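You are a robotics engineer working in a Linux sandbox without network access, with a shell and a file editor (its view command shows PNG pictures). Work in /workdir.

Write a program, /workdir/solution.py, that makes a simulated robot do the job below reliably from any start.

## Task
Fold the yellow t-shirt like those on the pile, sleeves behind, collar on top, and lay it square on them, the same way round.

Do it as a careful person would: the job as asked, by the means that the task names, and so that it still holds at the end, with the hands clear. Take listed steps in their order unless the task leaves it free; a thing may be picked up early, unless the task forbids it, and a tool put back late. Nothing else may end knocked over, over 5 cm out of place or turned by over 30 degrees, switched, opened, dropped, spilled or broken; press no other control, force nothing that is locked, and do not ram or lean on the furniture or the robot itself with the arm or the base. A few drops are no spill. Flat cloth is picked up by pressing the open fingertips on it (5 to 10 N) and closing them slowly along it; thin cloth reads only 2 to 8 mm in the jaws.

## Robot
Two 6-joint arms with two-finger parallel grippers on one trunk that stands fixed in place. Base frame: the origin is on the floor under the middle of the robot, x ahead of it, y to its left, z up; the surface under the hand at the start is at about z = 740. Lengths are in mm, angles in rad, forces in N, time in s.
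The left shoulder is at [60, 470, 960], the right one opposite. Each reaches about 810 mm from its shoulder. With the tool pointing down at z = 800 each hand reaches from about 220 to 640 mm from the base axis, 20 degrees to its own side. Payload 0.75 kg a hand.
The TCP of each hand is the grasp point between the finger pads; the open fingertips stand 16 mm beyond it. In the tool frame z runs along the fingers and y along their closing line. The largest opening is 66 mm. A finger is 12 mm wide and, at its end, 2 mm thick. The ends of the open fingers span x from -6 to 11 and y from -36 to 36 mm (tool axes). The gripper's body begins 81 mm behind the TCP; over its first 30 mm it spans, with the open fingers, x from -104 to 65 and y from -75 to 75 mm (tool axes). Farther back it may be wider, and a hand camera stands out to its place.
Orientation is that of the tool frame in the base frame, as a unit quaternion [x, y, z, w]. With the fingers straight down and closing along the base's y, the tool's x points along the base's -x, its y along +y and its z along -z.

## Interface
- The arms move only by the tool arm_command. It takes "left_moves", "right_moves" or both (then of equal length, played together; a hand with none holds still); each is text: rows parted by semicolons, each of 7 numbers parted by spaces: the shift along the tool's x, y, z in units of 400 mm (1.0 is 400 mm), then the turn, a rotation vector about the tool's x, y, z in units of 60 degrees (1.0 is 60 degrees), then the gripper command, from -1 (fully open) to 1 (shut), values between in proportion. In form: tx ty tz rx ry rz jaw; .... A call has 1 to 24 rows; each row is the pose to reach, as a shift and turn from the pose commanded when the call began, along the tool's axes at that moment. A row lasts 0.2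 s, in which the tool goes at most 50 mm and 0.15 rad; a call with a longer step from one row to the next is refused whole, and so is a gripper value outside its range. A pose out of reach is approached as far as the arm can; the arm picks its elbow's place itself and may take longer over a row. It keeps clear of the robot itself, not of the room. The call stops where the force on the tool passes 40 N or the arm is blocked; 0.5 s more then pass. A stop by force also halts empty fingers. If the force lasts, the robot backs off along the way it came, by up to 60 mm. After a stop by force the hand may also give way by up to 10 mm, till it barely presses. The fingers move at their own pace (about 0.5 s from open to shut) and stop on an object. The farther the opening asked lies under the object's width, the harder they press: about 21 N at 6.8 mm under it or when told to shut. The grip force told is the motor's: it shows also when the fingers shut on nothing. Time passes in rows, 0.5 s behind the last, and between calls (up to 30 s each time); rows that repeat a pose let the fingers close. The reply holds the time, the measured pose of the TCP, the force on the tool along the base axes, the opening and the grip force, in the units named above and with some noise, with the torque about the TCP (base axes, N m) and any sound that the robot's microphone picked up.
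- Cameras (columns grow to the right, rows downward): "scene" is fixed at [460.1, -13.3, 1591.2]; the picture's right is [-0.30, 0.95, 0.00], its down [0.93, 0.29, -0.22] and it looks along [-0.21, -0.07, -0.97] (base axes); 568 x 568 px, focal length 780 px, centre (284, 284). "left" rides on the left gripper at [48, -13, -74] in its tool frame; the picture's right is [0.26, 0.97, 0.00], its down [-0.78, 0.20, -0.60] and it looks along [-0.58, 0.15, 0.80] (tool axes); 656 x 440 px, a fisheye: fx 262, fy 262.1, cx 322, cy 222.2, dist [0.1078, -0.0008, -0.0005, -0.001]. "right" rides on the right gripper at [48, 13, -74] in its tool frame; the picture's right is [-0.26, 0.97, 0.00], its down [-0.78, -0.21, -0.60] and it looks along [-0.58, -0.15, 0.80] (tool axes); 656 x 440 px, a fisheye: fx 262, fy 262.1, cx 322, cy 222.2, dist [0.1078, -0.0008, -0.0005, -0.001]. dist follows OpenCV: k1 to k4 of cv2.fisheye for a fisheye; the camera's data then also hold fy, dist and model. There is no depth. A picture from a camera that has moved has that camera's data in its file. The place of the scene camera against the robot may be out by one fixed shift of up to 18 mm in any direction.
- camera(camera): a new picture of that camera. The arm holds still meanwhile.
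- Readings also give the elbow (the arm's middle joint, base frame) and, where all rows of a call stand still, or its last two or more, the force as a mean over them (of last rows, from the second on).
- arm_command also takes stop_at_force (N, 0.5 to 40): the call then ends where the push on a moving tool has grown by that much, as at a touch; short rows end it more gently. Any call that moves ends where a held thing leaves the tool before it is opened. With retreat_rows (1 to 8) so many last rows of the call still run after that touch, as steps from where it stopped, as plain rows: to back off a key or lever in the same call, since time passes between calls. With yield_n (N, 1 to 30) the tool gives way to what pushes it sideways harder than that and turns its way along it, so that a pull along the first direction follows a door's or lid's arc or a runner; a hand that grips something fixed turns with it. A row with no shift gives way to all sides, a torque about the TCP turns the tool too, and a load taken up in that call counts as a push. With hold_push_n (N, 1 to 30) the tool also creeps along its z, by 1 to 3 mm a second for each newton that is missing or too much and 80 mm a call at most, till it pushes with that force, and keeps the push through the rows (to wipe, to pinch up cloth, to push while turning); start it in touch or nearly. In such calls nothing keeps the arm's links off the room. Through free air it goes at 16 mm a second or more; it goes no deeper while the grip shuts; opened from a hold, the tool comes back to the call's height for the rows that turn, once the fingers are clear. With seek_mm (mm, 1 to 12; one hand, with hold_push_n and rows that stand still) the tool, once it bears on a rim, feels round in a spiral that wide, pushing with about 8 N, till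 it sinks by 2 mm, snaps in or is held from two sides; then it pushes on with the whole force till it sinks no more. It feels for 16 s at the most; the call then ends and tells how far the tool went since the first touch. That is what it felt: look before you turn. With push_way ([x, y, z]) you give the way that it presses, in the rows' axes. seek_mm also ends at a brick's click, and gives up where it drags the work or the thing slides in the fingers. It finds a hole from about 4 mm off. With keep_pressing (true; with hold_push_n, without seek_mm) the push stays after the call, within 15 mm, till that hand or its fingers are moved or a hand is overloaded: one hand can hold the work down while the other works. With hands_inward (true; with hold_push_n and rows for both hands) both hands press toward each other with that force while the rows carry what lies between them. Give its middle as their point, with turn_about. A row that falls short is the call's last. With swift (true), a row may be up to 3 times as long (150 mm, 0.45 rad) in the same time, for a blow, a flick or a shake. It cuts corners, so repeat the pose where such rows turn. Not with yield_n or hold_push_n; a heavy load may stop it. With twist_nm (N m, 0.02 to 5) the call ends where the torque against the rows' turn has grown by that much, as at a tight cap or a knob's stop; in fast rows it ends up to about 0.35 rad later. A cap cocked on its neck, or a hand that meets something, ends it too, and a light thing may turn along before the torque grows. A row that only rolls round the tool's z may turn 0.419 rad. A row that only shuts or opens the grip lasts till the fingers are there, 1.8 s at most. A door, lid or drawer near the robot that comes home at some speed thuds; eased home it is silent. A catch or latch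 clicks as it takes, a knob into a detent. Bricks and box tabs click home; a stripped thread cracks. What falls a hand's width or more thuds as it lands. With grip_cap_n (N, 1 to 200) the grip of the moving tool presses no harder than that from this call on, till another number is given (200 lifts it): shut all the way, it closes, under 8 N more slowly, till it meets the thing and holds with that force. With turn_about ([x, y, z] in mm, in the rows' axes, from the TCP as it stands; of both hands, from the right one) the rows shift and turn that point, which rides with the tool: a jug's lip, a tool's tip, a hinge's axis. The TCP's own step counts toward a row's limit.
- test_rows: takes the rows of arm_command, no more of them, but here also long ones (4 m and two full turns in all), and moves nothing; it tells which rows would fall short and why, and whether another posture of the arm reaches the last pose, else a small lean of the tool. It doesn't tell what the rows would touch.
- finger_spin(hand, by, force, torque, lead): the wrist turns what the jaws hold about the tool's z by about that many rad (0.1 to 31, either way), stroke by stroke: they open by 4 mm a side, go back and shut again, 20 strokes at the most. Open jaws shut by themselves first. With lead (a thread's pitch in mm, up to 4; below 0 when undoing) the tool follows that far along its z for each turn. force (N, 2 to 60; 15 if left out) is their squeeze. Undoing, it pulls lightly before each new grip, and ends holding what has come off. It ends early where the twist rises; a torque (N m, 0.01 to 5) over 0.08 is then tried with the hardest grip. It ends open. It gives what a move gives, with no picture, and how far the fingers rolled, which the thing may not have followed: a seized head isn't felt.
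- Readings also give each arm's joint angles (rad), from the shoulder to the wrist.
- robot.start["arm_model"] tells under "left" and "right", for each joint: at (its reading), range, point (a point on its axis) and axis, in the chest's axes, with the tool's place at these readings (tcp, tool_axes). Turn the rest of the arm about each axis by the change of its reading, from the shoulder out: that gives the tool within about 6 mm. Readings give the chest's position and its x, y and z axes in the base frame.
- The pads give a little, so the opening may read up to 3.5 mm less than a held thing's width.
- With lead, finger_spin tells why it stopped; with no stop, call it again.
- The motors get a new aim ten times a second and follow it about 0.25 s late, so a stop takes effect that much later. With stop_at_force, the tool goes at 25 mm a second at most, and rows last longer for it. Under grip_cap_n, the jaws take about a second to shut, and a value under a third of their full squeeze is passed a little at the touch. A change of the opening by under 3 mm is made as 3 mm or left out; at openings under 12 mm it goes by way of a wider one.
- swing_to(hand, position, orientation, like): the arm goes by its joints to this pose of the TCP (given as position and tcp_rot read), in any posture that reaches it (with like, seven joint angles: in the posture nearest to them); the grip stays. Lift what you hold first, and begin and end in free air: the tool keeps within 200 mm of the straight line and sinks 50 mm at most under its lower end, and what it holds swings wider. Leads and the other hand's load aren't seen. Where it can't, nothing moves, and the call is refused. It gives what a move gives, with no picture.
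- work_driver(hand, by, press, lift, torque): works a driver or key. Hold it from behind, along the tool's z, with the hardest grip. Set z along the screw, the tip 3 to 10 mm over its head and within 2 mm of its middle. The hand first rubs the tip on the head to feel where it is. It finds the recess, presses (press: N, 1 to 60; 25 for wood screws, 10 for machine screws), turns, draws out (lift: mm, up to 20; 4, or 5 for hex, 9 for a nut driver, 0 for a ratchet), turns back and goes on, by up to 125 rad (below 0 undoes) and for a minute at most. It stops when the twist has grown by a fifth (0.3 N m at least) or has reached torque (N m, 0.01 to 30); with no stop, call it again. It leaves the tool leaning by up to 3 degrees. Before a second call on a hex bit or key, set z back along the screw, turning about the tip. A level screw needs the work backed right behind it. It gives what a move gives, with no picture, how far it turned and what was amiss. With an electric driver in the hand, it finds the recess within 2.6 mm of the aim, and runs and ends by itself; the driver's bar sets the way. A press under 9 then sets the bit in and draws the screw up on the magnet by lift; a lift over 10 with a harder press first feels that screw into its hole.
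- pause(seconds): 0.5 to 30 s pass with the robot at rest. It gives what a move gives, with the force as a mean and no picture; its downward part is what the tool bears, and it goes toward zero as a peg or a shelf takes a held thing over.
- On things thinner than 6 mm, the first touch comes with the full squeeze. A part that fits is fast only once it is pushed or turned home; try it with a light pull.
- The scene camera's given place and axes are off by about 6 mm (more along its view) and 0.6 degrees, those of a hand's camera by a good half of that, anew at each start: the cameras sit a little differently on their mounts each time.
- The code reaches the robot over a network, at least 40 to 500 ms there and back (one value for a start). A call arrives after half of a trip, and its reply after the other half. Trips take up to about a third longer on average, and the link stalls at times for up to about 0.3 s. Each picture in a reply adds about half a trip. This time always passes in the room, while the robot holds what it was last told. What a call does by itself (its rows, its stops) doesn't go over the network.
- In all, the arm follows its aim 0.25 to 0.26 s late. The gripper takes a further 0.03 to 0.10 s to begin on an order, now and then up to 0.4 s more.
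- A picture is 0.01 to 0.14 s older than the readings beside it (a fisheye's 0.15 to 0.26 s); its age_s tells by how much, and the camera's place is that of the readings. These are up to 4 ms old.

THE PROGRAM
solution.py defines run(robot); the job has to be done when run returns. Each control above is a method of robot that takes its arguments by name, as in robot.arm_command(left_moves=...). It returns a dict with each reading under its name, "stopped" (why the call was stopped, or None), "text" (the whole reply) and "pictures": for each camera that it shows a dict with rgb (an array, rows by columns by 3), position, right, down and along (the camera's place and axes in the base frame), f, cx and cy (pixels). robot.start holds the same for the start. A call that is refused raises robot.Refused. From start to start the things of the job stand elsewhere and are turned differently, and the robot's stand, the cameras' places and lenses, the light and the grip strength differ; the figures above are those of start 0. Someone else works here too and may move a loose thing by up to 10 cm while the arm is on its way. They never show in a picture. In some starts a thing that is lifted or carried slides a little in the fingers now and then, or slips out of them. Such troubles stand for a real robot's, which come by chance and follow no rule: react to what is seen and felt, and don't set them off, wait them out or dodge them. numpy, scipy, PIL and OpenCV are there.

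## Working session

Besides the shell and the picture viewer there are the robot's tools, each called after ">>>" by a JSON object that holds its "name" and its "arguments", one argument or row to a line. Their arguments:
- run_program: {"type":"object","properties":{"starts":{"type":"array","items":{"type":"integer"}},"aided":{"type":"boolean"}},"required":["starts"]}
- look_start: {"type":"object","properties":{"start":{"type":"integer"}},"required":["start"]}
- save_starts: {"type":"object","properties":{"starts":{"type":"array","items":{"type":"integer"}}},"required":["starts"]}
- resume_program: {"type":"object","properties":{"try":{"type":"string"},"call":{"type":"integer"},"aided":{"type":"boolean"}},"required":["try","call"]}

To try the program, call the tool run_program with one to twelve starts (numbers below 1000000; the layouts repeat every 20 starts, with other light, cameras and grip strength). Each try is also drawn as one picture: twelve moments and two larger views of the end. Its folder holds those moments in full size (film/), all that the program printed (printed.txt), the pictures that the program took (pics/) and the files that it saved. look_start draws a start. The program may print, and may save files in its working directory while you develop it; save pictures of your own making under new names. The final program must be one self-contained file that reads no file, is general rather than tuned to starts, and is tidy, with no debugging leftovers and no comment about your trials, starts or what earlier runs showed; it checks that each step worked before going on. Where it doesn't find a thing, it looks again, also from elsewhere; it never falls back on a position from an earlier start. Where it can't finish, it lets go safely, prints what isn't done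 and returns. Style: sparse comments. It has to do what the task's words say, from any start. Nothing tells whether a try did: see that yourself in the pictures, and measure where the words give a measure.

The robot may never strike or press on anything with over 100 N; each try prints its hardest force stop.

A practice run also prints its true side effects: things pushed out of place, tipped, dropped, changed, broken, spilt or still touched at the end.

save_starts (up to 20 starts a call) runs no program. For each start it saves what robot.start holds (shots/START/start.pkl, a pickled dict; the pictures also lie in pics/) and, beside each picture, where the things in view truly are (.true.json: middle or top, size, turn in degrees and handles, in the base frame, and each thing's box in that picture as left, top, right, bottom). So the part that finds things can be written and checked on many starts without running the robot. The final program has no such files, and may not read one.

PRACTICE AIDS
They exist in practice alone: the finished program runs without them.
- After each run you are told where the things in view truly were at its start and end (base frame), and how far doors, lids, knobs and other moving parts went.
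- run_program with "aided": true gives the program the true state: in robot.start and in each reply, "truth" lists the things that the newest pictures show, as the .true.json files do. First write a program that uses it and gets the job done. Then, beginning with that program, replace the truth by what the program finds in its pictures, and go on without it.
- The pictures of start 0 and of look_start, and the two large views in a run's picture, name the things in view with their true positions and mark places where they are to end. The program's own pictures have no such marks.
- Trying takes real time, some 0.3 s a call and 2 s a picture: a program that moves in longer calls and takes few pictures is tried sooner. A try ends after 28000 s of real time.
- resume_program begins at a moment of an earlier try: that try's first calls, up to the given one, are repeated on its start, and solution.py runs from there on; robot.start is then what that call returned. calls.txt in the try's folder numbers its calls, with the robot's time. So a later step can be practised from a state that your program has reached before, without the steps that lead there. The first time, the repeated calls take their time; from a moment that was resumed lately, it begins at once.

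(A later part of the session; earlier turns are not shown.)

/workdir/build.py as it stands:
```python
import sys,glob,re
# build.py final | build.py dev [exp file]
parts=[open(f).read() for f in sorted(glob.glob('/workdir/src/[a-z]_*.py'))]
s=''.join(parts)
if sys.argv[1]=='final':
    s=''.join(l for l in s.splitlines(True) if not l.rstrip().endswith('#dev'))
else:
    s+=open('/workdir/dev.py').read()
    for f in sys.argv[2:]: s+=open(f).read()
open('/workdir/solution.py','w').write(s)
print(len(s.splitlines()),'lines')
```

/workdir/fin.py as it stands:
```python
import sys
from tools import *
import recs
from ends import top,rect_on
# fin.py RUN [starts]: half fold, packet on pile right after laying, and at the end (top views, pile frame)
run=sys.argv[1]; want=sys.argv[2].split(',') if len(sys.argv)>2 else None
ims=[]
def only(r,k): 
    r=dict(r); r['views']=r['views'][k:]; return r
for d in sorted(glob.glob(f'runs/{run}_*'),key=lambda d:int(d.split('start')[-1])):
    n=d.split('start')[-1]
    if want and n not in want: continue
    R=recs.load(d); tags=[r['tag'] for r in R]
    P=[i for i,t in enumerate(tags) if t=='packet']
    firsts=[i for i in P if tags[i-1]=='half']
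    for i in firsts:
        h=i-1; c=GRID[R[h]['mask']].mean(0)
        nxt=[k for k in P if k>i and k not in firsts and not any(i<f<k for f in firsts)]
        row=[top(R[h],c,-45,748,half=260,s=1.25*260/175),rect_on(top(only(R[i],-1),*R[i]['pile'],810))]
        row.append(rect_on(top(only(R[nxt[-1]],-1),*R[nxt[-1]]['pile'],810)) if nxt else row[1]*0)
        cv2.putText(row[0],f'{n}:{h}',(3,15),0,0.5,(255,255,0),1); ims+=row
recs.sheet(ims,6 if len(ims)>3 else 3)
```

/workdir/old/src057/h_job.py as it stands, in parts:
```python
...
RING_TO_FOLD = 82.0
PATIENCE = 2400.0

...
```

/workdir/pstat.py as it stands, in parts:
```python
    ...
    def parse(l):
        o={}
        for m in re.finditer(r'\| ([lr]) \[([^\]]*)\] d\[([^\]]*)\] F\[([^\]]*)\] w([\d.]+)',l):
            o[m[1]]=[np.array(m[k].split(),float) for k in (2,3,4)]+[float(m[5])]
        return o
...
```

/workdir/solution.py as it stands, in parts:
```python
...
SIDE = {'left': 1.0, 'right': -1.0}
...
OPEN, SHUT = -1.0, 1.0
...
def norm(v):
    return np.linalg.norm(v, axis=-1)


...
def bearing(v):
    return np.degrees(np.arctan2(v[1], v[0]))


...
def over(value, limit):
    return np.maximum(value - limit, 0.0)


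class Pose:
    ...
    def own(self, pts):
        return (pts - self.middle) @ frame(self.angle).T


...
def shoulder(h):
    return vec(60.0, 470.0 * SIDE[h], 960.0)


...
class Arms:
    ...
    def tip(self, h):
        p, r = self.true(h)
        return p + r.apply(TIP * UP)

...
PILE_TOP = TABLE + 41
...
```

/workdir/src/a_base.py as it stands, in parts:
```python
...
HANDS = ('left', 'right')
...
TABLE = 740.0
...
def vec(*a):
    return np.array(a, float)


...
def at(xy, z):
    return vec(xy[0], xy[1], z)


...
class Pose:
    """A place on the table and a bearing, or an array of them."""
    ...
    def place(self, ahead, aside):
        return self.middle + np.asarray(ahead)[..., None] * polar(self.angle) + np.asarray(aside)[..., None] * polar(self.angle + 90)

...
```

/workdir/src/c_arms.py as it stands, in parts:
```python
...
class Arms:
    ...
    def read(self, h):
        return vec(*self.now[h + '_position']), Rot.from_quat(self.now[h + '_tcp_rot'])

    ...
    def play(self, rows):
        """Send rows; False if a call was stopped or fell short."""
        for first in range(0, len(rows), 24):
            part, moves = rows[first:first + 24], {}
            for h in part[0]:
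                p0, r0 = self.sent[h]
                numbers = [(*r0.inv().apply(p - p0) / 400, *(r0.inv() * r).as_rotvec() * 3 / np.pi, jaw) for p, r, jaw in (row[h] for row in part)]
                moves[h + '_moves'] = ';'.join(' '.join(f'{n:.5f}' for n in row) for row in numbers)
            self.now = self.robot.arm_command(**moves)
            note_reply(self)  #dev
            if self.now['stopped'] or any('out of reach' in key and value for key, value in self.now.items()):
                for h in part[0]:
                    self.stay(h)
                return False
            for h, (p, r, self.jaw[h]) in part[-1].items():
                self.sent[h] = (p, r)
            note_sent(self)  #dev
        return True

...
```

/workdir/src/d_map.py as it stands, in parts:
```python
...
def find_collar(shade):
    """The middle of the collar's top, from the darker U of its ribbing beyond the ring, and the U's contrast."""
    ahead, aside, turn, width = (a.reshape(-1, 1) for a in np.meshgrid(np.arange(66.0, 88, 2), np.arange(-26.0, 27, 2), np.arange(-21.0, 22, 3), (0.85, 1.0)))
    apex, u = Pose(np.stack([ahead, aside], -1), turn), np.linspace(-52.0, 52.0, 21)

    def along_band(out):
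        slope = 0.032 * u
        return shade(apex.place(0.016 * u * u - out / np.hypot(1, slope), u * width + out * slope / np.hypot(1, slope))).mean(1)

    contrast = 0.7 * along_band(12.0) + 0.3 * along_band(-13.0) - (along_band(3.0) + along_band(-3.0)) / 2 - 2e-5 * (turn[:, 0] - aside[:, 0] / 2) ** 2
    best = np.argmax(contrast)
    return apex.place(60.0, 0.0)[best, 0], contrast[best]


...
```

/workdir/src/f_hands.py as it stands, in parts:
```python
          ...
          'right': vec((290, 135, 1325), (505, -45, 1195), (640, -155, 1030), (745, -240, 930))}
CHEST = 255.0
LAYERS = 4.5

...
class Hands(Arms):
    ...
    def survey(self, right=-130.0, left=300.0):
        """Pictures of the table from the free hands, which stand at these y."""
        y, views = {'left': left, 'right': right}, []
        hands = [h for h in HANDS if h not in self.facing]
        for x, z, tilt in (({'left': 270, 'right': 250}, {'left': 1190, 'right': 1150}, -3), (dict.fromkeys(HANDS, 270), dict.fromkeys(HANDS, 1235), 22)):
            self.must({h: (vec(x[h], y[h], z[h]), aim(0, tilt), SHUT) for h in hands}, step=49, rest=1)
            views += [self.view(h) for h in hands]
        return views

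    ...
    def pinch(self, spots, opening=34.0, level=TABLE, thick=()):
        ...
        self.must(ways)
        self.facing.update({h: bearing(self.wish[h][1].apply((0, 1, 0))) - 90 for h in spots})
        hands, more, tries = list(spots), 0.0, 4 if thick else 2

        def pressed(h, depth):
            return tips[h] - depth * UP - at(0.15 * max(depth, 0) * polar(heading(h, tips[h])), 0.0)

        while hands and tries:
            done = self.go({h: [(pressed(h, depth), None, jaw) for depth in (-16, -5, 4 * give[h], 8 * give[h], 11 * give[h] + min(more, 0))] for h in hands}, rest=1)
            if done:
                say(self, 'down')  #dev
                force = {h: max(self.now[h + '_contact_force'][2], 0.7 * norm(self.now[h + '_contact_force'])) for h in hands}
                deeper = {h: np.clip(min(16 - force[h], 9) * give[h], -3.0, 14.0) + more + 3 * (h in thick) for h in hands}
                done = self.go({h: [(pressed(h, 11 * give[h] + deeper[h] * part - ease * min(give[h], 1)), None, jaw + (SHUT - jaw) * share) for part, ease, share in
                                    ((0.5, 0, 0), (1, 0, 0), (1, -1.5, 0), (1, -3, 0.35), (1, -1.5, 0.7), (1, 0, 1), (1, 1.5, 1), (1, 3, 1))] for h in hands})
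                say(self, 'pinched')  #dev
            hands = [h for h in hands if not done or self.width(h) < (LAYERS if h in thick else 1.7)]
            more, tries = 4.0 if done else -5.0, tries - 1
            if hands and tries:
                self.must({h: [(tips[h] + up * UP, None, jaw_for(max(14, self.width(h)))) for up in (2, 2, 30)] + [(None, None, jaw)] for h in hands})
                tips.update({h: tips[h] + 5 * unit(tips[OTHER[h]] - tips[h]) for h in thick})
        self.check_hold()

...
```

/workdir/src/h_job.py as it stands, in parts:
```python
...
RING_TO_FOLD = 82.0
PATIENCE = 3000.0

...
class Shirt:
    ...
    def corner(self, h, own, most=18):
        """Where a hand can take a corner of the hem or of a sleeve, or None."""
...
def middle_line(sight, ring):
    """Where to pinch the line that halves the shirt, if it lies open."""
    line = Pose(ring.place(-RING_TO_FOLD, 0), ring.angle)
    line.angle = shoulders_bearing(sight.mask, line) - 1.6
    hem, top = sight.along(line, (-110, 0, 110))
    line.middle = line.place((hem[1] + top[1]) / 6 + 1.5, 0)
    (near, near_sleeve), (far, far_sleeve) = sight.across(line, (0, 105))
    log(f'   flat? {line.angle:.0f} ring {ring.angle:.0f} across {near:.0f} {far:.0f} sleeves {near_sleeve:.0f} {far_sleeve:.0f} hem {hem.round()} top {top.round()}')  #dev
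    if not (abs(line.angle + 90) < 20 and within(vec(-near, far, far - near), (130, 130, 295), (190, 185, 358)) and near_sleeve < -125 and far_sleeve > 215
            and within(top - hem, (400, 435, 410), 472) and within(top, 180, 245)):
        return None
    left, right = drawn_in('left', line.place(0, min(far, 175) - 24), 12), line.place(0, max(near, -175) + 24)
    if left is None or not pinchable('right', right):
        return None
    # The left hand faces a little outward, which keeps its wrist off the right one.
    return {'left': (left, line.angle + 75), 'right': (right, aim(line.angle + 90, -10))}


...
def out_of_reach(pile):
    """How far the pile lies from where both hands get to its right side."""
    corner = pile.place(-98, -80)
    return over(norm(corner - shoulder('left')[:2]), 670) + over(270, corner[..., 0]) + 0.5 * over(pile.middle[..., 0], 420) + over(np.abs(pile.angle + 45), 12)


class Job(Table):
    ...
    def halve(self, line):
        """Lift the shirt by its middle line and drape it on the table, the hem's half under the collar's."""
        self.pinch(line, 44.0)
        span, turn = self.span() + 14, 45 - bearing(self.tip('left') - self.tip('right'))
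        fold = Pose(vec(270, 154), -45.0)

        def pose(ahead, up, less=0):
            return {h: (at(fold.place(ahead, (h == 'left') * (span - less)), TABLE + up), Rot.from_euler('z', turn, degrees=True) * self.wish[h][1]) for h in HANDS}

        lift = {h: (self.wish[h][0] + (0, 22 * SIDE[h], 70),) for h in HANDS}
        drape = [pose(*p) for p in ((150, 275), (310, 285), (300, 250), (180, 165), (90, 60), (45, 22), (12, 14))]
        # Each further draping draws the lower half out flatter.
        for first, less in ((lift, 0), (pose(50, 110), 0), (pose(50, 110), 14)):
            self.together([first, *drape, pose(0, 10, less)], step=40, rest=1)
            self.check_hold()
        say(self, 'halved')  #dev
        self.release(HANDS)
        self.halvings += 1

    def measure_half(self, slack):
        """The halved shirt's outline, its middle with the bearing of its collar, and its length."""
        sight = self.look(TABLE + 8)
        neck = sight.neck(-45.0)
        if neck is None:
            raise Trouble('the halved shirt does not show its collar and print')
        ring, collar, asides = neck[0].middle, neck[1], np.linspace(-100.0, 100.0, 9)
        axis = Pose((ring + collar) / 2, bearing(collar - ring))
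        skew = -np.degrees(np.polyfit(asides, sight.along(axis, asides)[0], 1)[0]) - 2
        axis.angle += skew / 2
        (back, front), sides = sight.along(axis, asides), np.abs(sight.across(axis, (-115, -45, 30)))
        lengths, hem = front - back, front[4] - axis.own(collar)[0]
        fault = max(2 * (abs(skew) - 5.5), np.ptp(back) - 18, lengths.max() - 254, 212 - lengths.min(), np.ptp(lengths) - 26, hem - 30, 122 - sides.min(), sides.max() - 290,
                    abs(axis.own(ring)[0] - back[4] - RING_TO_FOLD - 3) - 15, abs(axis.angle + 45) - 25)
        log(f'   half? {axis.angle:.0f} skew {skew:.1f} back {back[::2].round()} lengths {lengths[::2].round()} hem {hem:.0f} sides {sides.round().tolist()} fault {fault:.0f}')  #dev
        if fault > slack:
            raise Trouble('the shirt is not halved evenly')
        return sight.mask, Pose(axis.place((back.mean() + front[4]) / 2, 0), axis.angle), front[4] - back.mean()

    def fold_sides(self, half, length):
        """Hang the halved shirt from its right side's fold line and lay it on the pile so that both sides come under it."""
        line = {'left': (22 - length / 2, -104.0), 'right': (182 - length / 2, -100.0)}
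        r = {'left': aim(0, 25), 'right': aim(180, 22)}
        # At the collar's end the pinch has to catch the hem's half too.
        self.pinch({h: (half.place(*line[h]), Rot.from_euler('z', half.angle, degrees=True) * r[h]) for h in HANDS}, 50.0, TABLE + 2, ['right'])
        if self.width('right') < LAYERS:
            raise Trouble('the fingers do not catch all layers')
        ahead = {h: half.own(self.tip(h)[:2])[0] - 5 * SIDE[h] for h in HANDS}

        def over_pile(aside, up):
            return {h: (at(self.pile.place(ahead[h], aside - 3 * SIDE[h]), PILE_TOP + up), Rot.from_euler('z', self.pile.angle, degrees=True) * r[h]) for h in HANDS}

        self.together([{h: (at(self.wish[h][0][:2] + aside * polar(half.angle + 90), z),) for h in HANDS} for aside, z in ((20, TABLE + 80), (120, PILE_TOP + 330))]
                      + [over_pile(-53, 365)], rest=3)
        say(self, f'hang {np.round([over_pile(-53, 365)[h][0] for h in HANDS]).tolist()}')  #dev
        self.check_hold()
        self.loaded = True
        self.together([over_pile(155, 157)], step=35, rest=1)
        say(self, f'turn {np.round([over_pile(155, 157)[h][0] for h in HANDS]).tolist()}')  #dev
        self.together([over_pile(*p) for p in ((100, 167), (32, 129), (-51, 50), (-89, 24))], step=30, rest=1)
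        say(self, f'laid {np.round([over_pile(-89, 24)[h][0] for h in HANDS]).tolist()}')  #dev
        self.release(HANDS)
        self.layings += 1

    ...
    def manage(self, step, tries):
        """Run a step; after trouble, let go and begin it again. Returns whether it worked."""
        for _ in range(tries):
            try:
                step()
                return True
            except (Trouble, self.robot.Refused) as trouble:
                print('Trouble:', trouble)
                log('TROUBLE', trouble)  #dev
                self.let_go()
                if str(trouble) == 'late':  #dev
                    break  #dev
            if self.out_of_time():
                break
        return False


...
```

```bash
cd /workdir && python - <<'E'
def sub(f,a,b):
    s=open(f).read(); assert s.count(a)==1,(f,a); open(f,'w').write(s.replace(a,b))
J='src/h_job.py'
sub(J,"""        fold = Pose(vec(270, 154), -45.0)

        def pose(ahead, up, less=0):
            return {h: (at(fold.place(ahead, (h == 'left') * (span - less)), TABLE + up), Rot.from_euler('z', turn, degrees=True) * self.wish[h][1]) for h in HANDS}
""","""        fold, r = Pose(vec(270, 154), -45.0), {h: Rot.from_euler('z', turn, degrees=True) * self.wish[h][1] for h in HANDS}

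        def pose(ahead, up, less=0):
            return {h: (at(fold.place(ahead, (h == 'left') * (span - less)), TABLE + up), r[h]) for h in HANDS}
""")
E
for s in 92 93 95 96 97 99 100 101 102; do echo "== $s"; grep -E "half\?|TROUBLE|FAULT|packet:|halved|PILE MOVED|on pile" runs/058_start$s/log.txt | sed -E 's/\| l .*//; s/ +/ /g' | cut -c1-175; done; python fin.py 058
```

```text
== 92
[241.2 1662s] halved 
 half? -45 skew -3.7 back [-159. -163. -162. -162. -157.] lengths [228. 245. 243. 251. 228.] hem 13 sides [[167.0, 193.0, 176.0], [195.0, 230.0, 192.0]] fault -3
 half? -44 skew -3.7 back [-159. -163. -162. -162. -159.] lengths [228. 245. 243. 251. 228.] hem 12 sides [[167.0, 193.0, 176.0], [189.0, 230.0, 192.0]] fault -3
 on pile: corners [[-113, -103], [90, -102], [114, 105], [-117, 89]] own [[101, 24], [60, -38], [10, 15], [30, -10]] neck [125. -7.] top 821.0
 packet: thick 26 ring [-22. -8.] -5 collar [112. -11.] box [-121. -114.] [132. 110.]
 FAULT 0
 on pile: corners [[-119, 87], [-109, -105], [99, -92], [113, 107]] own [[102, 27], [62, -37], [10, 17], [31, -8]] neck [126. -4.] top 822.0
 packet: thick 24 ring [-19. -3.] -9 collar [114. -15.] box [-116. -109.] [139. 107.]
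 FAULT 6
== 93
[491.8 3510s] halved 
 half? -47 skew -2.1 back [-154. -158. -159. -159. -156.] lengths [241. 243. 237. 239. 224.] hem 8 sides [[164.0, 178.0, 168.0], [190.0, 240.0, 187.0]] fault -6
 half? -47 skew -2.5 back [-153. -157. -159. -160. -154.] lengths [241. 243. 237. 240. 220.] hem 10 sides [[162.0, 179.0, 168.0], [189.0, 240.0, 189.0]] fault -3
 on pile: corners [[-107, -100], [119, -75], [86, 111], [-143, 98]] own [[52, 17], [89, -41], [38, -89], [-18, -21]] neck [103. 4.] top 827.0
 packet: thick 20 ring [-31. -3.] 6 collar [100. 8.] box [-144. -113.] [116. 112.]
 FAULT 11
TROUBLE the shirt does not lie neatly on the pile
TROUBLE an arm did not get to its place
TROUBLE an arm did not get to its place
TROUBLE the fingers hold nothing
TROUBLE late
== 95
[432.8 3499s] halved 
 half? -46 skew -5.4 back [-147. -147. -148. -147. -141.] lengths [247. 247. 247. 245. 237.] hem 30 sides [[175.0, 209.0, 187.0], [202.0, 211.0, 162.0]] fault 0
 half? -46 skew -5.5 back [-147. -148. -148. -147. -141.] lengths [249. 249. 249. 243. 236.] hem 32 sides [[176.0, 209.0, 187.0], [202.0, 211.0, 166.0]] fault 2
 on pile: corners [[-129, -91], [124, -66], [97, 77], [-135, 96]] own [[85, 29], [85, -12], [-6, 18], [-54, -42]] neck [90. 9.] top 817.0
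 packet: thick 26 ring [-48. -4.] 1 collar [87. 10.] box [-139. -106.] [121. 100.]
 FAULT 6
TROUBLE the shirt does not lie neatly on the pile
[1039.3 6814s] halved 
 half? -49 skew -0.6 back [-154. -157. -160. -160. -159.] lengths [246. 252. 252. 250. 243.] hem 24 sides [[164.0, 189.0, 181.0], [184.0, 214.0, 181.0]] fault -2
 half? -48 skew -1.0 back [-154. -157. -160. -161. -159.] lengths [246. 252. 252. 250. 241.] hem 23 sides [[164.0, 191.0, 179.0], [184.0, 215.0, 181.0]] fault -2
 on pile: corners [[-127, -102], [127, -77], [125, 90], [-132, 78]] own [[104, 17], [92, -34], [8, 37], [-5, -35]] neck [117. -1.] top 817.0
 packet: thick 25 ring [-35. 1.] -0 collar [101. -1.] box [-124. -103.] [125. 108.]
 FAULT 0
 on pile: corners [[-120, -105], [128, -76], [125, 91], [-132, 77]] own [[104, 18], [93, -33], [8, 37], [-5, -35]] neck [118. 1.] top 816.0
 on pile: corners [[-133, 74], [-121, -107], [129, -76], [124, 92]] own [[104, 18], [93, -33], [7, 36], [-4, -35]] neck [119. 0.] top 817.0
 on pile: corners [[-133, 74], [-121, -107], [129, -76], [124, 92]] own [[104, 18], [93, -33], [7, 36], [-4, -35]] neck [119. 0.] top 817.0
 packet: thick 24 ring [-29. -1.] 0 collar [107. -3.] box [-117. -103.] [133. 104.]
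 FAULT 0
== 96
[226.5 1668s] halved 
 half? -47 skew -0.9 back [-153. -158. -159. -159. -160.] lengths [232. 241. 232. 241. 226.] hem 4 sides [[158.0, 175.0, 169.0], [200.0, 229.0, 186.0]] fault -9
 half? -46 skew -1.4 back [-154. -157. -160. -159. -159.] lengths [232. 239. 232. 241. 224.] hem 3 sides [[158.0, 177.0, 164.0], [202.0, 229.0, 181.0]] fault -8
 on pile: corners [[-112, -94], [118, -82], [116, 97], [-107, 97]] own [[96, 5], [92, -62], [31, -59], [21, -17]] neck [121. -11.] top 821.0
 packet: thick 25 ring [-16. -8.] -1 collar [118. -12.] box [-117. -110.] [127. 104.]
 FAULT 0
 on pile: corners [[-109, -96], [121, -83], [117, 97], [-107, 92]] own [[100, 4], [96, -62], [35, -61], [25, -18]] neck [124. -12.] top 821.0
 on pile: corners [[-109, -96], [121, -83], [117, 97], [-107, 92]] own [[100, 4], [96, -62], [35, -61], [25, -18]] neck [124. -12.] top 821.0
 packet: thick 26 ring [-17. 1.] -4 collar [116. -15.] box [-123. -106.] [133. 106.]
 FAULT 0
== 97
[365.7 3130s] halved 
 half? -44 skew -2.5 back [-139. -138. -139. -140. -145.] lengths [234. 226. 219. 220. 206.] hem 12 sides [[170.0, 201.0, 196.0], [173.0, 211.0, 168.0]] fault 6
TROUBLE the shirt is not halved evenly
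[924.2 6259s] halved 
 half? -45 skew 1.8 back [-134. -140. -142. -144. -145.] lengths [241. 245. 241. 236. 230.] hem 31 sides [[165.0, 189.0, 177.0], [182.0, 215.0, 185.0]] fault 1
 half? -44 skew 1.7 back [-135. -139. -142. -144. -145.] lengths [243. 243. 241. 236. 230.] hem 31 sides [[163.0, 189.0, 175.0], [182.0, 215.0, 184.0]] fault 1
 on pile: corners [[-124, -89], [113, -91], [107, 83], [-141, 102]] own [[71, 6], [95, -37], [-22, 34], [-28, -23]] neck [92. 3.] top 817.0
 packet: thick 27 ring [-51. -4.] 1 collar [85. 4.] box [-140. -110.] [118. 102.]
 FAULT 7
TROUBLE the shirt does not lie neatly on the pile
[1416.7 9065s] halved 
 half? -42 skew -0.2 back [-140. -142. -144. -146. -147.] lengths [242. 241. 233. 229. 215.] hem 23 sides [[158.0, 185.0, 173.0], [183.0, 213.0, 187.0]] fault 3
 half? -42 skew -0.2 back [-141. -142. -145. -147. -148.] lengths [243. 241. 236. 230. 215.] hem 25 sides [[159.0, 183.0, 169.0], [182.0, 212.0, 186.0]] fault 1
 on pile: corners [[-127, -86], [119, -100], [107, 89], [-127, 83]] own [[38, -17], [111, -69], [24, -65], [-2, -11]] neck [108. 3.] top 819.0
 packet: thick 34 ring [-39. 7.] -0 collar [97. 1.] box [-125. -104.] [121. 99.]
 FAULT 0
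 on pile: corners [[-126, -86], [119, -102], [107, 89], [-115, 90]] own [[39, -18], [112, -71], [25, -66], [-2, -12]] neck [110. 3.] top 819.0
 on pile: corners [[-126, -86], [119, -102], [107, 89], [-115, 90]] own [[39, -18], [112, -71], [25, -66], [-2, -12]] neck [110. 3.] top 819.0
 packet: thick 37 ring [-45. 8.] 2 collar [91. 10.] box [-129. -102.] [119. 101.]
 FAULT 1
== 99
[214.9 1914s] halved 
 half? -49 skew -0.6 back [-151. -153. -156. -157. -156.] lengths [238. 240. 236. 234. 220.] hem 11 sides [[161.0, 194.0, 173.0], [196.0, 209.0, 183.0]] fault -6
 half? -49 skew -0.8 back [-152. -155. -157. -159. -157.] lengths [239. 240. 236. 237. 220.] hem 10 sides [[161.0, 194.0, 168.0], [196.0, 211.0, 183.0]] fault -6
 on pile: corners [[-122, -93], [118, -88], [106, 91], [-135, 82]] own [[75, 3], [99, -52], [7, 27], [-23, -31]] neck [105. 9.] top 821.0
 packet: thick 21 ring [-23. 1.] -1 collar [109. 7.] box [-124. -105.] [122. 104.]
 FAULT 0
 on pile: corners [[-122, -93], [119, -87], [107, 91], [-134, 80]] own [[75, 3], [99, -53], [8, 27], [-23, -31]] neck [106. 9.] top 821.0
 on pile: corners [[-133, 78], [-122, -94], [120, -87], [105, 91]] own [[75, 3], [100, -52], [8, 26], [-24, -32]] neck [105. 8.] top 821.0
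 on pile: corners [[-133, 78], [-122, -94], [120, -87], [105, 91]] own [[75, 3], [100, -52], [8, 26], [-24, -32]] neck [105. 8.] top 821.0
 packet: thick 17 ring [-24. 2.] -3 collar [107. -1.] box [-122. -104.] [115. 105.]
 FAULT 0
== 100
[261.9 2018s] halved 
 half? -47 skew -2.4 back [-148. -152. -153. -153. -148.] lengths [250. 254. 252. 245. 232.] hem 30 sides [[163.0, 184.0, 177.0], [192.0, 212.0, 174.0]] fault -0
 half? -47 skew -2.4 back [-148. -152. -153. -154. -149.] lengths [250. 254. 252. 247. 234.] hem 30 sides [[162.0, 183.0, 177.0], [192.0, 213.0, 181.0]] fault -0
 on pile: corners [[-122, -99], [117, -74], [107, 80], [-121, 104]] own [[94, 29], [97, -34], [-13, 26], [-17, -34]] neck [99. -5.] top 821.0
 packet: thick 19 ring [-33. -5.] -2 collar [101. -6.] box [-127. -114.] [129. 106.]
 FAULT 0
 on pile: corners [[-120, -102], [87, -107], [88, 98], [-120, 99]] own [[94, 29], [98, -33], [-14, 25], [-16, -35]] neck [100. -5.] top 819.0
 packet: thick 15 ring [-34. -4.] -2 collar [100. -5.] box [-130. -110.] [126. 108.]
 FAULT 0
== 101
[287.1 2109s] halved 
 half? -47 skew -4.9 back [-144. -146. -146. -143. -142.] lengths [235. 234. 231. 224. 217.] hem 17 sides [[169.0, 175.0, 173.0], [199.0, 218.0, 166.0]] fault -1
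 half? -47 skew -5.0 back [-145. -146. -146. -145. -140.] lengths [235. 234. 230. 226. 216.] hem 17 sides [[167.0, 175.0, 173.0], [199.0, 220.0, 161.0]] fault -1
 on pile: corners [[-121, -88], [112, -96], [106, 102], [-135, 97]] own [[86, 21], [97, -32], [16, -83], [-17, -9]] neck [102. 7.] top 824.0
 packet: thick 23 ring [-33. -5.] 4 collar [102. 6.] box [-134. -109.] [116. 108.]
 FAULT 1
 on pile: corners [[-120, -87], [114, -95], [106, 102], [-135, 95]] own [[86, 21], [99, -32], [18, -84], [-16, -9]] neck [102. 7.] top 824.0
 on pile: corners [[-119, -88], [114, -95], [104, 103], [-134, 91]] own [[87, 20], [99, -33], [19, -85], [-15, -10]] neck [103. 7.] top 825.0
 on pile: corners [[-119, -88], [114, -95], [104, 103], [-134, 91]] own [[87, 20], [99, -33], [19, -85], [-15, -10]] neck [103. 7.] top 825.0
 packet: thick 20 ring [-28. -2.] -0 collar [108. 2.] box [-124. -106.] [116. 105.]
 FAULT 0
== 102
TROUBLE an arm did not get to its place
TROUBLE an arm did not get to its place
TROUBLE an arm did not get to its place
TROUBLE an arm did not get to its place
[1442.5 9832s] halved 
 half? -47 skew 1.8 back [-145. -149. -150. -154. -154.] lengths [239. 237. 233. 239. 222.] hem 13 sides [[170.0, 210.0, 180.0], [194.0, 224.0, 186.0]] fault -7
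 half? -47 skew 0.8 back [-145. -148. -152. -153. -152.] lengths [237. 237. 233. 239. 222.] hem 12 sides [[168.0, 210.0, 181.0], [192.0, 226.0, 185.0]] fault -9
 on pile: corners [[-119, -87], [125, -90], [112, 87], [-111, 89]] own [[53, -30], [103, -20], [22, 31], [5, -15]] neck [119. -16.] top 826.0
 packet: thick 30 ring [-21. -5.] -4 collar [114. -15.] box [-119. -109.] [129. 99.]
 FAULT 0
 on pile: corners [[-120, -84], [126, -88], [113, 88], [-120, 85]] own [[51, -30], [104, -18], [22, 33], [4, -14]] neck [120. -16.] top 825.0
 on pile: corners [[-121, -85], [126, -87], [112, 88], [-118, 82]] own [[52, -29], [104, -18], [21, 32], [4, -13]] neck [120. -16.] top 830.0
 on pile: corners [[-120, -86], [127, -87], [113, 88], [-119, 80]] own [[52, -30], [104, -18], [22, 31], [5, -14]] neck [120. -17.] top 829.0
 on pile: corners [[-120, -86], [127, -87], [113, 88], [-119, 80]] own [[52, -30], [104, -18], [22, 31], [5, -14]] neck [120. -17.] top 829.0
 packet: thick 26 ring [-21. -2.] -3 collar [114. -9.] box [-118. -105.] [128. 103.]
 FAULT 0
```

View /workdir/v/m.png

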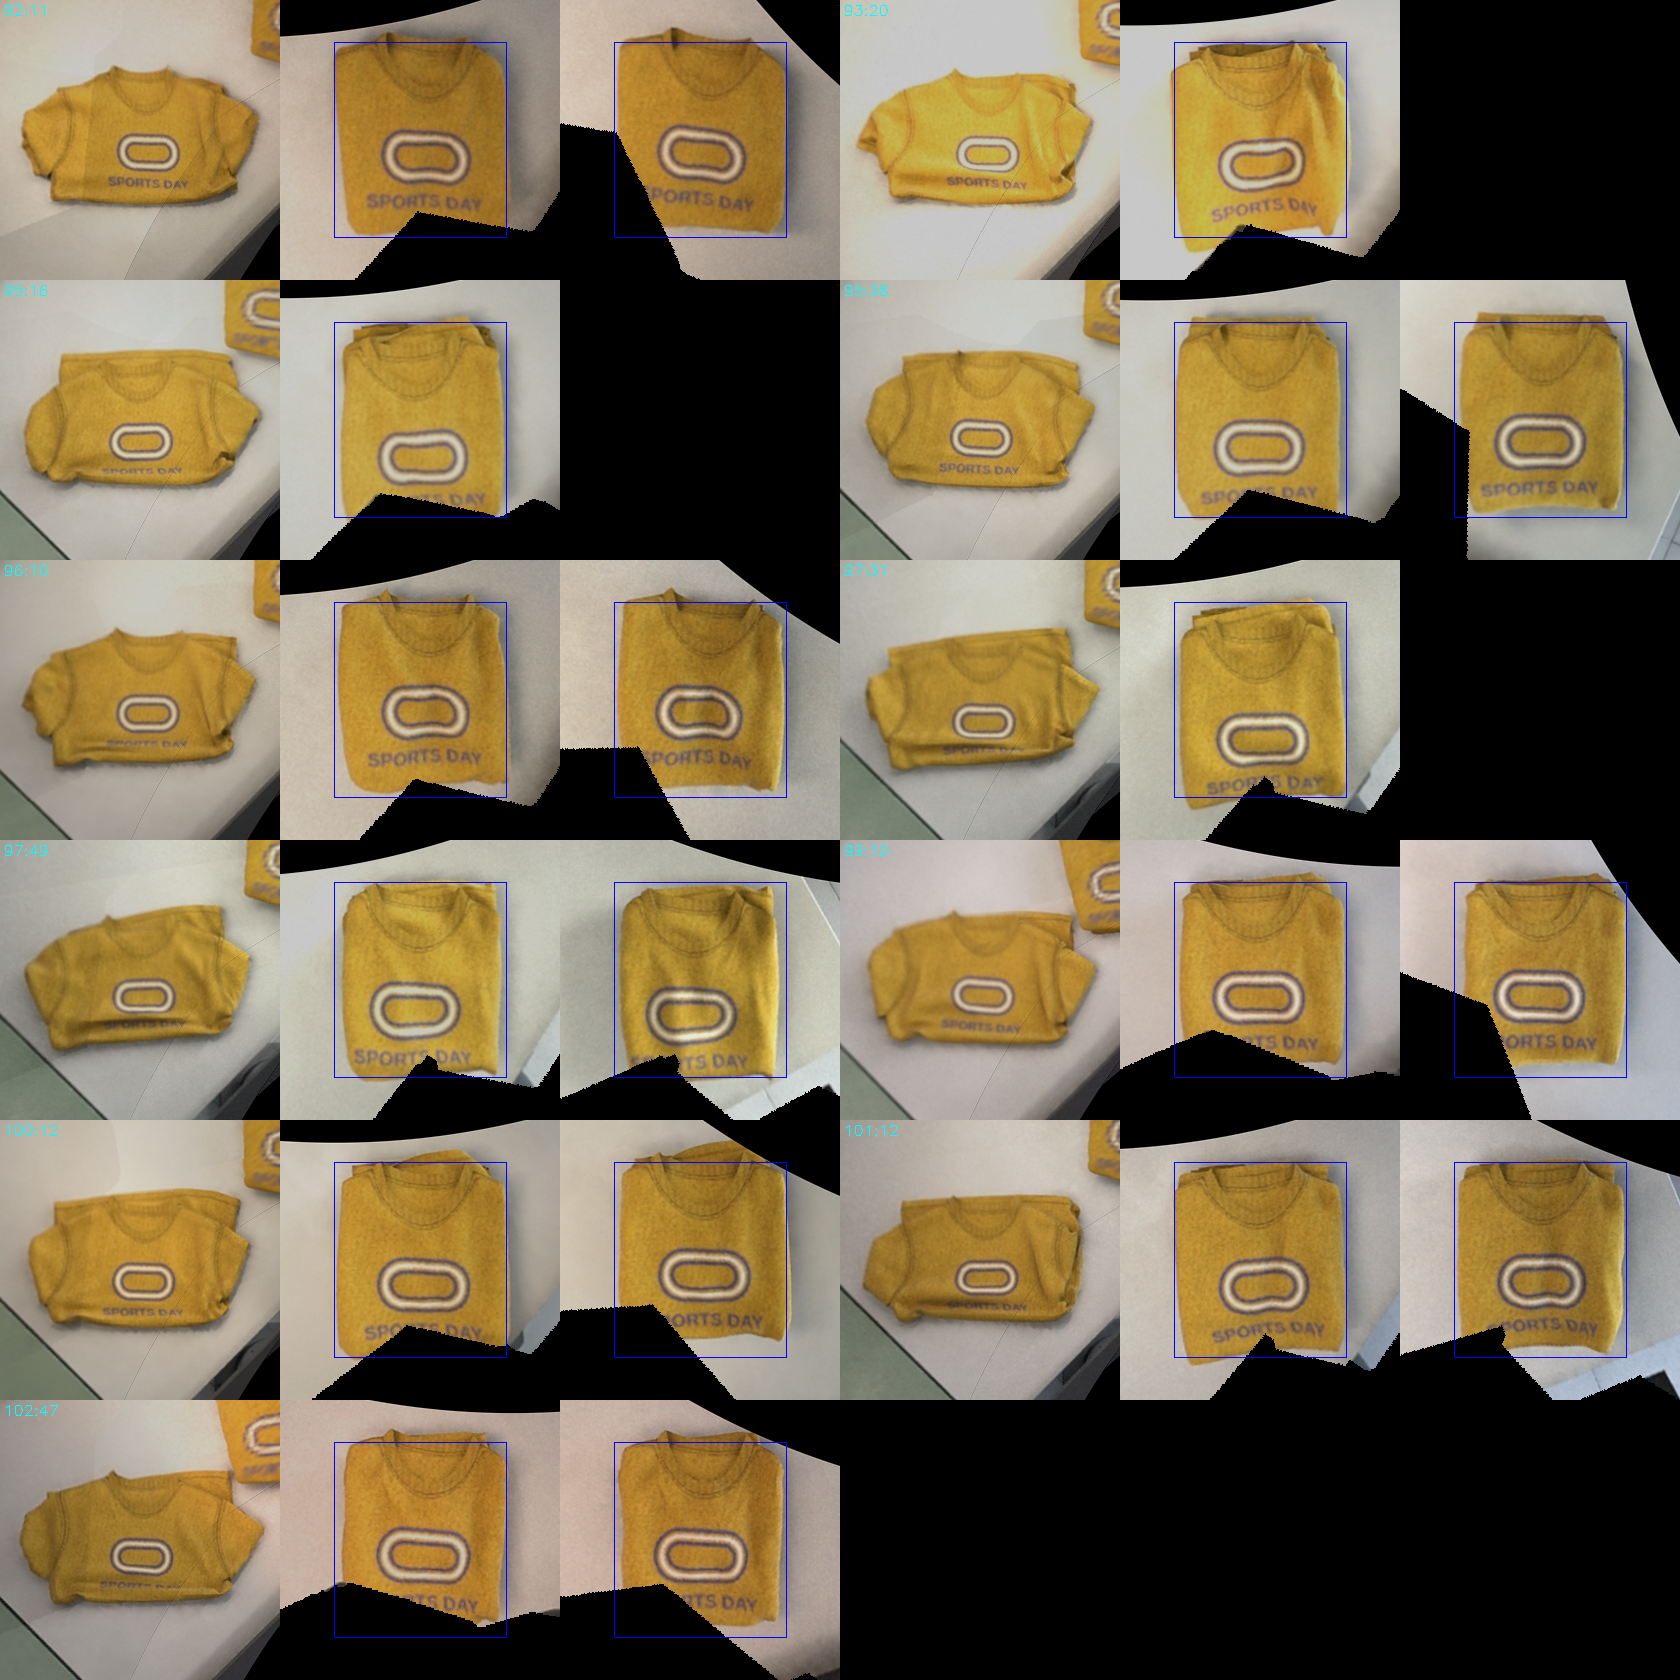

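```bash
cd /workdir && python - <<'E'
def sub(f,a,b):
    s=open(f).read(); assert s.count(a)==1,(f,a); open(f,'w').write(s.replace(a,b))
J='src/h_job.py'
sub(J,"half.own(self.tip(h)[:2])[0] - 5 * SIDE[h]","half.own(self.tip(h)[:2])[0] + 2 - 5 * SIDE[h]")
sub(J,"PATIENCE = 3000.0","PATIENCE = 2400.0")
E
cat dry4.py | head -70; python build.py final; grep -nE "log\(|say\(|mark\(|record\(|#dev|truth|pickle|open\(|late" solution.py; python -m pyflakes solution.py 2>&1 | head; awk 'length>150' solution.py | wc -l
```

```text
import mock,os,sys,numpy as np
os.makedirs('/tmp/mock',exist_ok=True); os.chdir('/tmp/mock'); os.system('rm -f log.txt rec*')
ns={}; exec(compile(open('/workdir/solution.py').read(),'solution.py','exec'),ns); globals().update({k:v for k,v in ns.items() if k[0]!='_'})
ns['record']=lambda *a,**k:None; ns['truth_of']=lambda *a:[]; ns['LATE']=9999
ns['Arms'].view=lambda s,h:None
ns['find_collar']=lambda sh:(vec(135,0),0.05); ns['shading']=lambda *a:None; ns['sleeve_on_front']=lambda s,n=[0,0,0,0,0,0,0,0,0,0,0,0,0,0,0,0,0]:n.pop(0)
def rect(c,a,l,w): return (np.abs((GRID-c)@frame(a).T)<(l/2,w/2)).all(-1)
def ring(P): return np.abs(off_ring(*np.moveaxis(P.own(GRID),-1,0)))<4
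F=Pose(vec(288,160)+130*polar(45),-45)
half=rect(F.place(118,0),-45,236,340)|rect(F.place(110,0),-45,130,500)
def lay(own,end,angle,up):
    # flat shirt, near hold point own at end, hold line at bearing angle
    a=angle-bearing(vec(own[0]-159,own[1]-12))-90; P=Pose(vec(0,0),a); P=Pose(end-P.place(own[1],-own[0]),a)
    o=P.own(GRID); m=(SHIRT(o[...,::-1])<0)&(-o[...,1]<own[0]+12)
    return m,(ring(Pose(P.place(318,0),a)) if up else no)
no=np.zeros(GRID.shape[:2],bool); tr=rect(vec(412,230),78,450,110)
diag=(Lie(321,59,98,607,130).distance(GRID)<0,no)
def lie(x,up):
    L=Lie(*x); return L.distance(GRID)<0,(L.off_print(GRID).T<4)&(norm(GRID-L.place(PRINT))<70) if up else no
Md,Mu,Nd,Nu=lie((40,61,95,615,85),0),lie((40,61,95,615,85),1),lie((318,64,99,617,70),0),lie((318,64,99,617,70),1)
tr2=rect(vec(570,-85),-40,450,110)
good=[Nu,lay(SEAM,vec(276,-105),89,1),(half,ring(Pose(F.place(82,0),-45))),(half,ring(Pose(F.place(82,0),-45)))]
seq=[(norm(GRID-(500,-260))<70,no),(tr2,no),Md,(tr,no),Mu,(tr2,no),Nd,(tr2,no)]+good+[(norm(GRID-(450,50))<90,no),(tr,no)]+good
def look(s,z=0):
    s.survey(); log('look',len(seq)); return Sight(None,z,*seq.pop(0))
J=ns['Job']; J.look=look
def see(s,e):
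    s.survey(); s.note_pile(e); log('  pile',e.middle.round(),round(e.angle))
J.see_pile=see
def cal(s): s.edges=vec(200,850,450,-700)
J.calibrate=cal
J.find_pile=lambda s:s.note_pile(Pile(vec(420,-480),10))
faults=[20,0,0]; ns['packet_fault']=lambda *a:faults.pop(0)
ns['fit_pile']=lambda m,p:(p,1); ns['say_pile']=lambda g:None
ns['from_above']=lambda *a:(no,no)
fs=J.fold_sides
def fold_sides(s,*a):
    s.width=lambda h:6.0; fs(s,*a); del s.width
J.fold_sides=fold_sides
od=ns['Arms'].order
def order(s,h,tip,r):
    p,q=od(s,h,tip,r); d=norm(p+q.apply(16*UP)-tip)
    if d>18: log('   SHORT',h,tip.round(),round(d))
    return p,q
ns['Arms'].order=order
if __name__=='__main__':
    m=mock.Mock(13); ns['run'](m); print(m.t,m.n)
1326 lines
180:    hidden = np.maximum.accumulate(ndimage.binary_opening(dark, iterations=2) | (rows > lowest), 0)
191:    lg = np.log(cv2.GaussianBlur(view.rgb.astype(np.float32), (0, 0), 1.1) + 10.0)
502:        grey, cloth = (cv2.remap(np.float32(m), px, None, cv2.INTER_LINEAR) for m in (np.log(v.rgb[..., :2].mean(2) + 5), v.shown & v.cloth))
python3.13: No module named pyflakes
12
```

```bash
cd /workdir && sed -e "s/^ns\['record'\]=/log=lambda *a:None\nns['record']=/" dry4.py > dry5.py && cat >> dry5.py <<'E'
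E
python - <<'E'
s=open('/workdir/dry5.py').read()
s=s.replace("if __name__=='__main__':","""hv=J.halve
def halve(s,line):
    tg=s.together
    def together(way,**o):
        tg(way,**o); print('  drape',{h:(s.wish[h][0].round().tolist(),round(bearing(s.wish[h][1].apply((0,1,0))))) for h in HANDS},sorted({round(bearing(p['right'][1].apply((0,1,0)))) for p in way if len(p['right'])>1}))
    s.together=together; hv(s,line); del s.together
J.halve=halve
if __name__=='__main__':""")
open('/workdir/dry5.py','w').write(s)
E
timeout 550 python dry5.py 2>&1 | tail -12
python - <<'E'
import ast,builtins,symtable
src=open('/workdir/solution.py').read(); t=ast.parse(src)
top=symtable.symtable(src,'s','exec'); defined={s.get_name() for s in top.get_symbols() if s.is_assigned() or s.is_imported() or s.is_namespace()}
def walk(tb):
    for s in tb.get_symbols():
        if s.is_global() and s.is_referenced() and s.get_name() not in defined and not hasattr(builtins,s.get_name()): print('UNDEFINED',tb.get_name(),s.get_name())
        if tb.get_type()=='function' and s.is_local() and not s.is_referenced() and s.get_name()!='_' and not any(s.get_name() in [x.get_name() for x in c.get_symbols()] for c in tb.get_children()): print('unused local',tb.get_name(),s.get_name())
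    for c in tb.get_children(): walk(c)
walk(top)
used={n.id for n in ast.walk(t) if isinstance(n,ast.Name) and isinstance(n.ctx,ast.Load)}|{n.attr for n in ast.walk(t) if isinstance(n,ast.Attribute) and isinstance(n.ctx,ast.Load)}
print('unused globals',defined-used)
print('unused defs',{n.name for n in ast.walk(t) if isinstance(n,ast.FunctionDef)}-used)
print('unused attrs',{n.attr for n in ast.walk(t) if isinstance(n,ast.Attribute) and isinstance(n.ctx,ast.Store)}-used)
E
grep -n "#" solution.py | grep -v -- "-----"; awk 'length>150{print FILENAME":"FNR": "length}' solution.py
```

```text
  drape {'left': ([479.0, 363.0, 750.0], 116), 'right': ([270.0, 154.0, 750.0], 131)} [131]
  drape {'left': ([479.0, 363.0, 750.0], 116), 'right': ([270.0, 154.0, 750.0], 131)} [131]
  drape {'left': ([469.0, 353.0, 750.0], 116), 'right': ([270.0, 154.0, 750.0], 131)} [131]
Trouble: the shirt does not lie neatly on the pile
  drape {'left': ([479.0, 363.0, 750.0], 116), 'right': ([270.0, 154.0, 750.0], 131)} [131]
  drape {'left': ([479.0, 363.0, 750.0], 116), 'right': ([270.0, 154.0, 750.0], 131)} [131]
  drape {'left': ([469.0, 353.0, 750.0], 116), 'right': ([270.0, 154.0, 750.0], 131)} [131]
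Done: the shirt lies folded on the pile.
578.6000000000004 209
unused local genexpr .0
unused local misses axes
unused local plan self
unused local genexpr .0
unused local play p0
unused local play r0
unused local genexpr .0
unused local genexpr .0
unused local genexpr .0
unused local go wish
unused local between s
unused local genexpr .0
unused local genexpr .0
unused local blobs least
unused local genexpr .0
unused local from_above z
unused local from_above hidden
unused local find_ring misses
unused local genexpr .0
unused local genexpr .0
unused local along step
unused local along run
unused local layers u
unused local layers w
unused local fit_lie folds
unused local fit_lie misses
unused local genexpr .0
unused local genexpr .0
unused local genexpr .0
unused local genexpr .0
unused local genexpr .0
unused local calibrate x
unused local calibrate y
unused local calibrate z
unused local calibrate yaw
unused local calibrate tilt
unused local survey y
unused local survey x
unused local survey z
unused local survey tilt
unused local pinch more
unused local pinch pressed
unused local pinch force
unused local pinch deeper
unused local genexpr .0
unused local release opening
unused local genexpr .0
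unused local lay turn
unused local pair back
unused local pair up
unused local pair span
unused local genexpr .0
unused local corners self
unused local fit_pile misses
unused local genexpr .0
unused local genexpr .0
unused local push_way pile
unused local push_way side
unused local push_way offset
unused local push_way slant
unused local push_way length
unused local push_way back
unused local push_way lean
unused local genexpr .0
unused local genexpr .0
unused local lambda pts
unused local along self
unused local along pose
unused local across self
unused local across pose
unused local genexpr .0
unused local hanging_point apex
unused local genexpr .0
unused local halve turn
unused local pose ahead
unused local pose up
unused local pose less
unused local fold_sides half
unused local fold_sides line
unused local fold_sides z
unused local over_pile aside
unused local over_pile up
unused globals set()
unused defs {'__call__'}
unused attrs set()
534:# Half of the outline in the shirt's own axes: across from the middle, up from the hem.
733:            # The soft joints give more, and let the tips creep outward, the farther the arm reaches.
823:        # A flap that stays up in the first hanging is left lying by the second lift.
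861:            # The print lies toward the end away from the collar.
1024:        # Turns own points to the wearer's left and right side.
1093:    # The left hand faces a little outward, which keeps its wrist off the right one.
1217:        # Each further draping draws the lower half out flatter.
1246:        # At the collar's end the pinch has to catch the hem's half too.
solution.py:373: 155
solution.py:513: 158
solution.py:520: 151
solution.py:709: 154
solution.py:748: 166
solution.py:752: 165
solution.py:753: 158
solution.py:1087: 155
solution.py:1127: 160
solution.py:1236: 173
solution.py:1253: 165
solution.py:1255: 164
```

```bash
cd /workdir && cp solution.py /tmp/before.py && python - <<'E'
def sub(f,a,b):
    s=open(f).read(); assert s.count(a)==1,(f,a); open(f,'w').write(s.replace(a,b))
sub('src/c_arms.py',"*(r0.inv() * r).as_rotvec() * 3 / np.pi, jaw) for p, r, jaw in","*(r0.inv() * r).as_rotvec() * 3 / np.pi, jaw)\n                           for p, r, jaw in")
sub('src/d_map.py',"(a.reshape(-1, 1) for a in np.meshgrid(np.arange(66.0, 88, 2),","(a.reshape(-1, 1) for a in np.meshgrid(\n        np.arange(66.0, 88, 2),")
sub('src/d_map.py',"    contrast = 0.7 * along_band(12.0) + 0.3 * along_band(-13.0) - (along_band(3.0) + along_band(-3.0)) / 2 - 2e-5 * (turn[:, 0] - aside[:, 0] / 2) ** 2",
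 "    contrast = (0.7 * along_band(12.0) + 0.3 * along_band(-13.0) - (along_band(3.0) + along_band(-3.0)) / 2\n                - 2e-5 * (turn[:, 0] - aside[:, 0] / 2) ** 2)")
F='src/f_hands.py'
sub(F,"""        for x, z, tilt in (({'left': 270, 'right': 250}, {'left': 1190, 'right': 1150}, -3), (dict""","""        for x, z, tilt in (({'left': 270, 'right': 250}, {'left': 1190, 'right': 1150}, -3),\n                           (dict""")
sub(F,"None, jaw) for depth in (-16, -5, 4 * give[h], 8 * give[h], 11 * give[h] + min(more, 0))] for h in hands}, rest=1)","None, jaw) for depth in (-16, -5, 4 * give[h], 8 * give[h], 11 * give[h] + min(more, 0))]\n                            for h in hands}, rest=1)")
sub(F,"""jaw + (SHUT - jaw) * share) for part, ease, share in
                                    ((0.5, 0, 0), (1, 0, 0), (1, -1.5, 0), (1, -3, 0.35), (1, -1.5, 0.7), (1, 0, 1), (1, 1.5, 1), (1, 3, 1))] for h in hands})""","""jaw + (SHUT - jaw) * share)
                                    for part, ease, share in CLOSING] for h in hands})""")
sub(F,"CHEST = 255.0\n","# The rows of a pinch: the share of the last push down, the mm eased off, and how far the fingers have shut.\nCLOSING = ((0.5, 0, 0), (1, 0, 0), (1, -1.5, 0), (1, -3, 0.35), (1, -1.5, 0.7), (1, 0, 1), (1, 1.5, 1), (1, 3, 1))\nCHEST = 255.0\n")
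J='src/h_job.py'
sub(J,"(190, 185, 358)) and near_sleeve < -125 and far_sleeve > 215\n            and within","(190, 185, 358))\n            and near_sleeve < -125 and far_sleeve > 215 and within")
sub(J,"    return over(norm(corner - shoulder('left')[:2]), 670) + over(270, corner[..., 0]) + 0.5 * over(pile.middle[..., 0], 420) + over(np.abs(pile.angle + 45), 12)",
 "    return (over(norm(corner - shoulder('left')[:2]), 670) + over(270, corner[..., 0]) + 0.5 * over(pile.middle[..., 0], 420)\n            + over(np.abs(pile.angle + 45), 12))")
sub(J,"hem - 30, 122 - sides.min(), sides.max() - 290,\n                    abs(","hem - 30,\n                    122 - sides.min(), sides.max() - 290, abs(")
sub(J,"PILE_TOP + up), Rot.from_euler('z', self.pile.angle, degrees=True) * r[h]) for h in HANDS}","PILE_TOP + up),\n                        Rot.from_euler('z', self.pile.angle, degrees=True) * r[h]) for h in HANDS}")
sub(J,"for h in HANDS} for aside, z in ((20, TABLE + 80), (120, PILE_TOP + 330))]\n                      + [over_pile","for h in HANDS}\n                       for aside, z in ((20, TABLE + 80), (120, PILE_TOP + 330))] + [over_pile")
sub(J,"except (Trouble, self.robot.Refused) as trouble:","except (Trouble, ValueError, self.robot.Refused) as trouble:")
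E
python build.py final; awk 'length>150{print FILENAME":"FNR": "length}' solution.py
python - <<'E'
import ast,difflib
a,b=[ast.unparse(ast.parse(open(f).read())).splitlines() for f in ('/tmp/before.py','/workdir/solution.py')]
for l in difflib.unified_diff(a,b,lineterm='',n=0): print(l[:260])
E
timeout 300 python dry5.py 2>&1 | tail -3; sed -n '/^class Job/,$p' solution.py | sed -n '1,20p;66,84p'; mkdir -p old/src059; cp src/*.py old/src059/; cp solution.py old/final059.py
```

```text
1335 lines
solution.py:374: 155
--- 
+++ 
@@ -583,0 +584 @@
+CLOSING = ((0.5, 0, 0), (1, 0, 0), (1, -1.5, 0), (1, -3, 0.35), (1, -1.5, 0.7), (1, 0, 1), (1, 1.5, 1), (1, 3, 1))
@@ -662 +663 @@
-                done = self.go({h: [(pressed(h, 11 * give[h] + deeper[h] * part - ease * min(give[h], 1)), None, jaw + (SHUT - jaw) * share) for part, ease, share in ((0.5, 0, 0), (1, 0, 0), (1, -1.5, 0), (1, -3, 0.35), (1, -1.5, 0.7), (1, 0, 1), (1, 1.5, 1),
+                done = self.go({h: [(pressed(h, 11 * give[h] + deeper[h] * part - ease * min(give[h], 1)), None, jaw + (SHUT - jaw) * share) for part, ease, share in CLOSING] for h in hands})
@@ -1173 +1174 @@
-            except (Trouble, self.robot.Refused) as trouble:
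+            except (Trouble, ValueError, self.robot.Refused) as trouble:
  drape {'left': ([469.0, 353.0, 750.0], 116), 'right': ([270.0, 154.0, 750.0], 131)} [131]
Done: the shirt lies folded on the pile.
578.6000000000004 209
class Job(Table):
    def __init__(self, robot):
        super().__init__(robot)
        self.halvings, self.layings, self.neat = 0, 0, False

    def look(self, z=TABLE + 4):
        """The shirt on the table."""
        for right, left in ((-130, 300), (-350, 450), (-30, 200)):
            views = self.survey(right, left)
            self.follow_pile(views)
            mask, printed = from_above(views, z, self.pile.solid())
            parts = blobs(mask, 5000)
            if parts:
                return Sight(views, z, parts[0], printed)
        raise Trouble('the shirt is not to be seen')

    def out_of_time(self):
        """A shirt that is on the pile is only taken off while there is time to fold it anew."""
        return self.now['clock'] > PATIENCE - 600 * self.loaded

            if spots:
                lays += 1
                self.pinch(spots)
                self.lay(vec(276, -105), 89, -1, 415, 402)
            else:
                lays = 0
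                self.stretch(shirt)
        raise Trouble('the shirt does not open out')

    # ------------------------------------------------------------ folding

    def halve(self, line):
        """Lift the shirt by its middle line and drape it on the table, the hem's half under the collar's."""
        self.pinch(line, 44.0)
        span, turn = self.span() + 14, 45 - bearing(self.tip('left') - self.tip('right'))
        fold, r = Pose(vec(270, 154), -45.0), {h: Rot.from_euler('z', turn, degrees=True) * self.wish[h][1] for h in HANDS}

        def pose(ahead, up, less=0):
            return {h: (at(fold.place(ahead, (h == 'left') * (span - less)), TABLE + up), r[h]) for h in HANDS}
```

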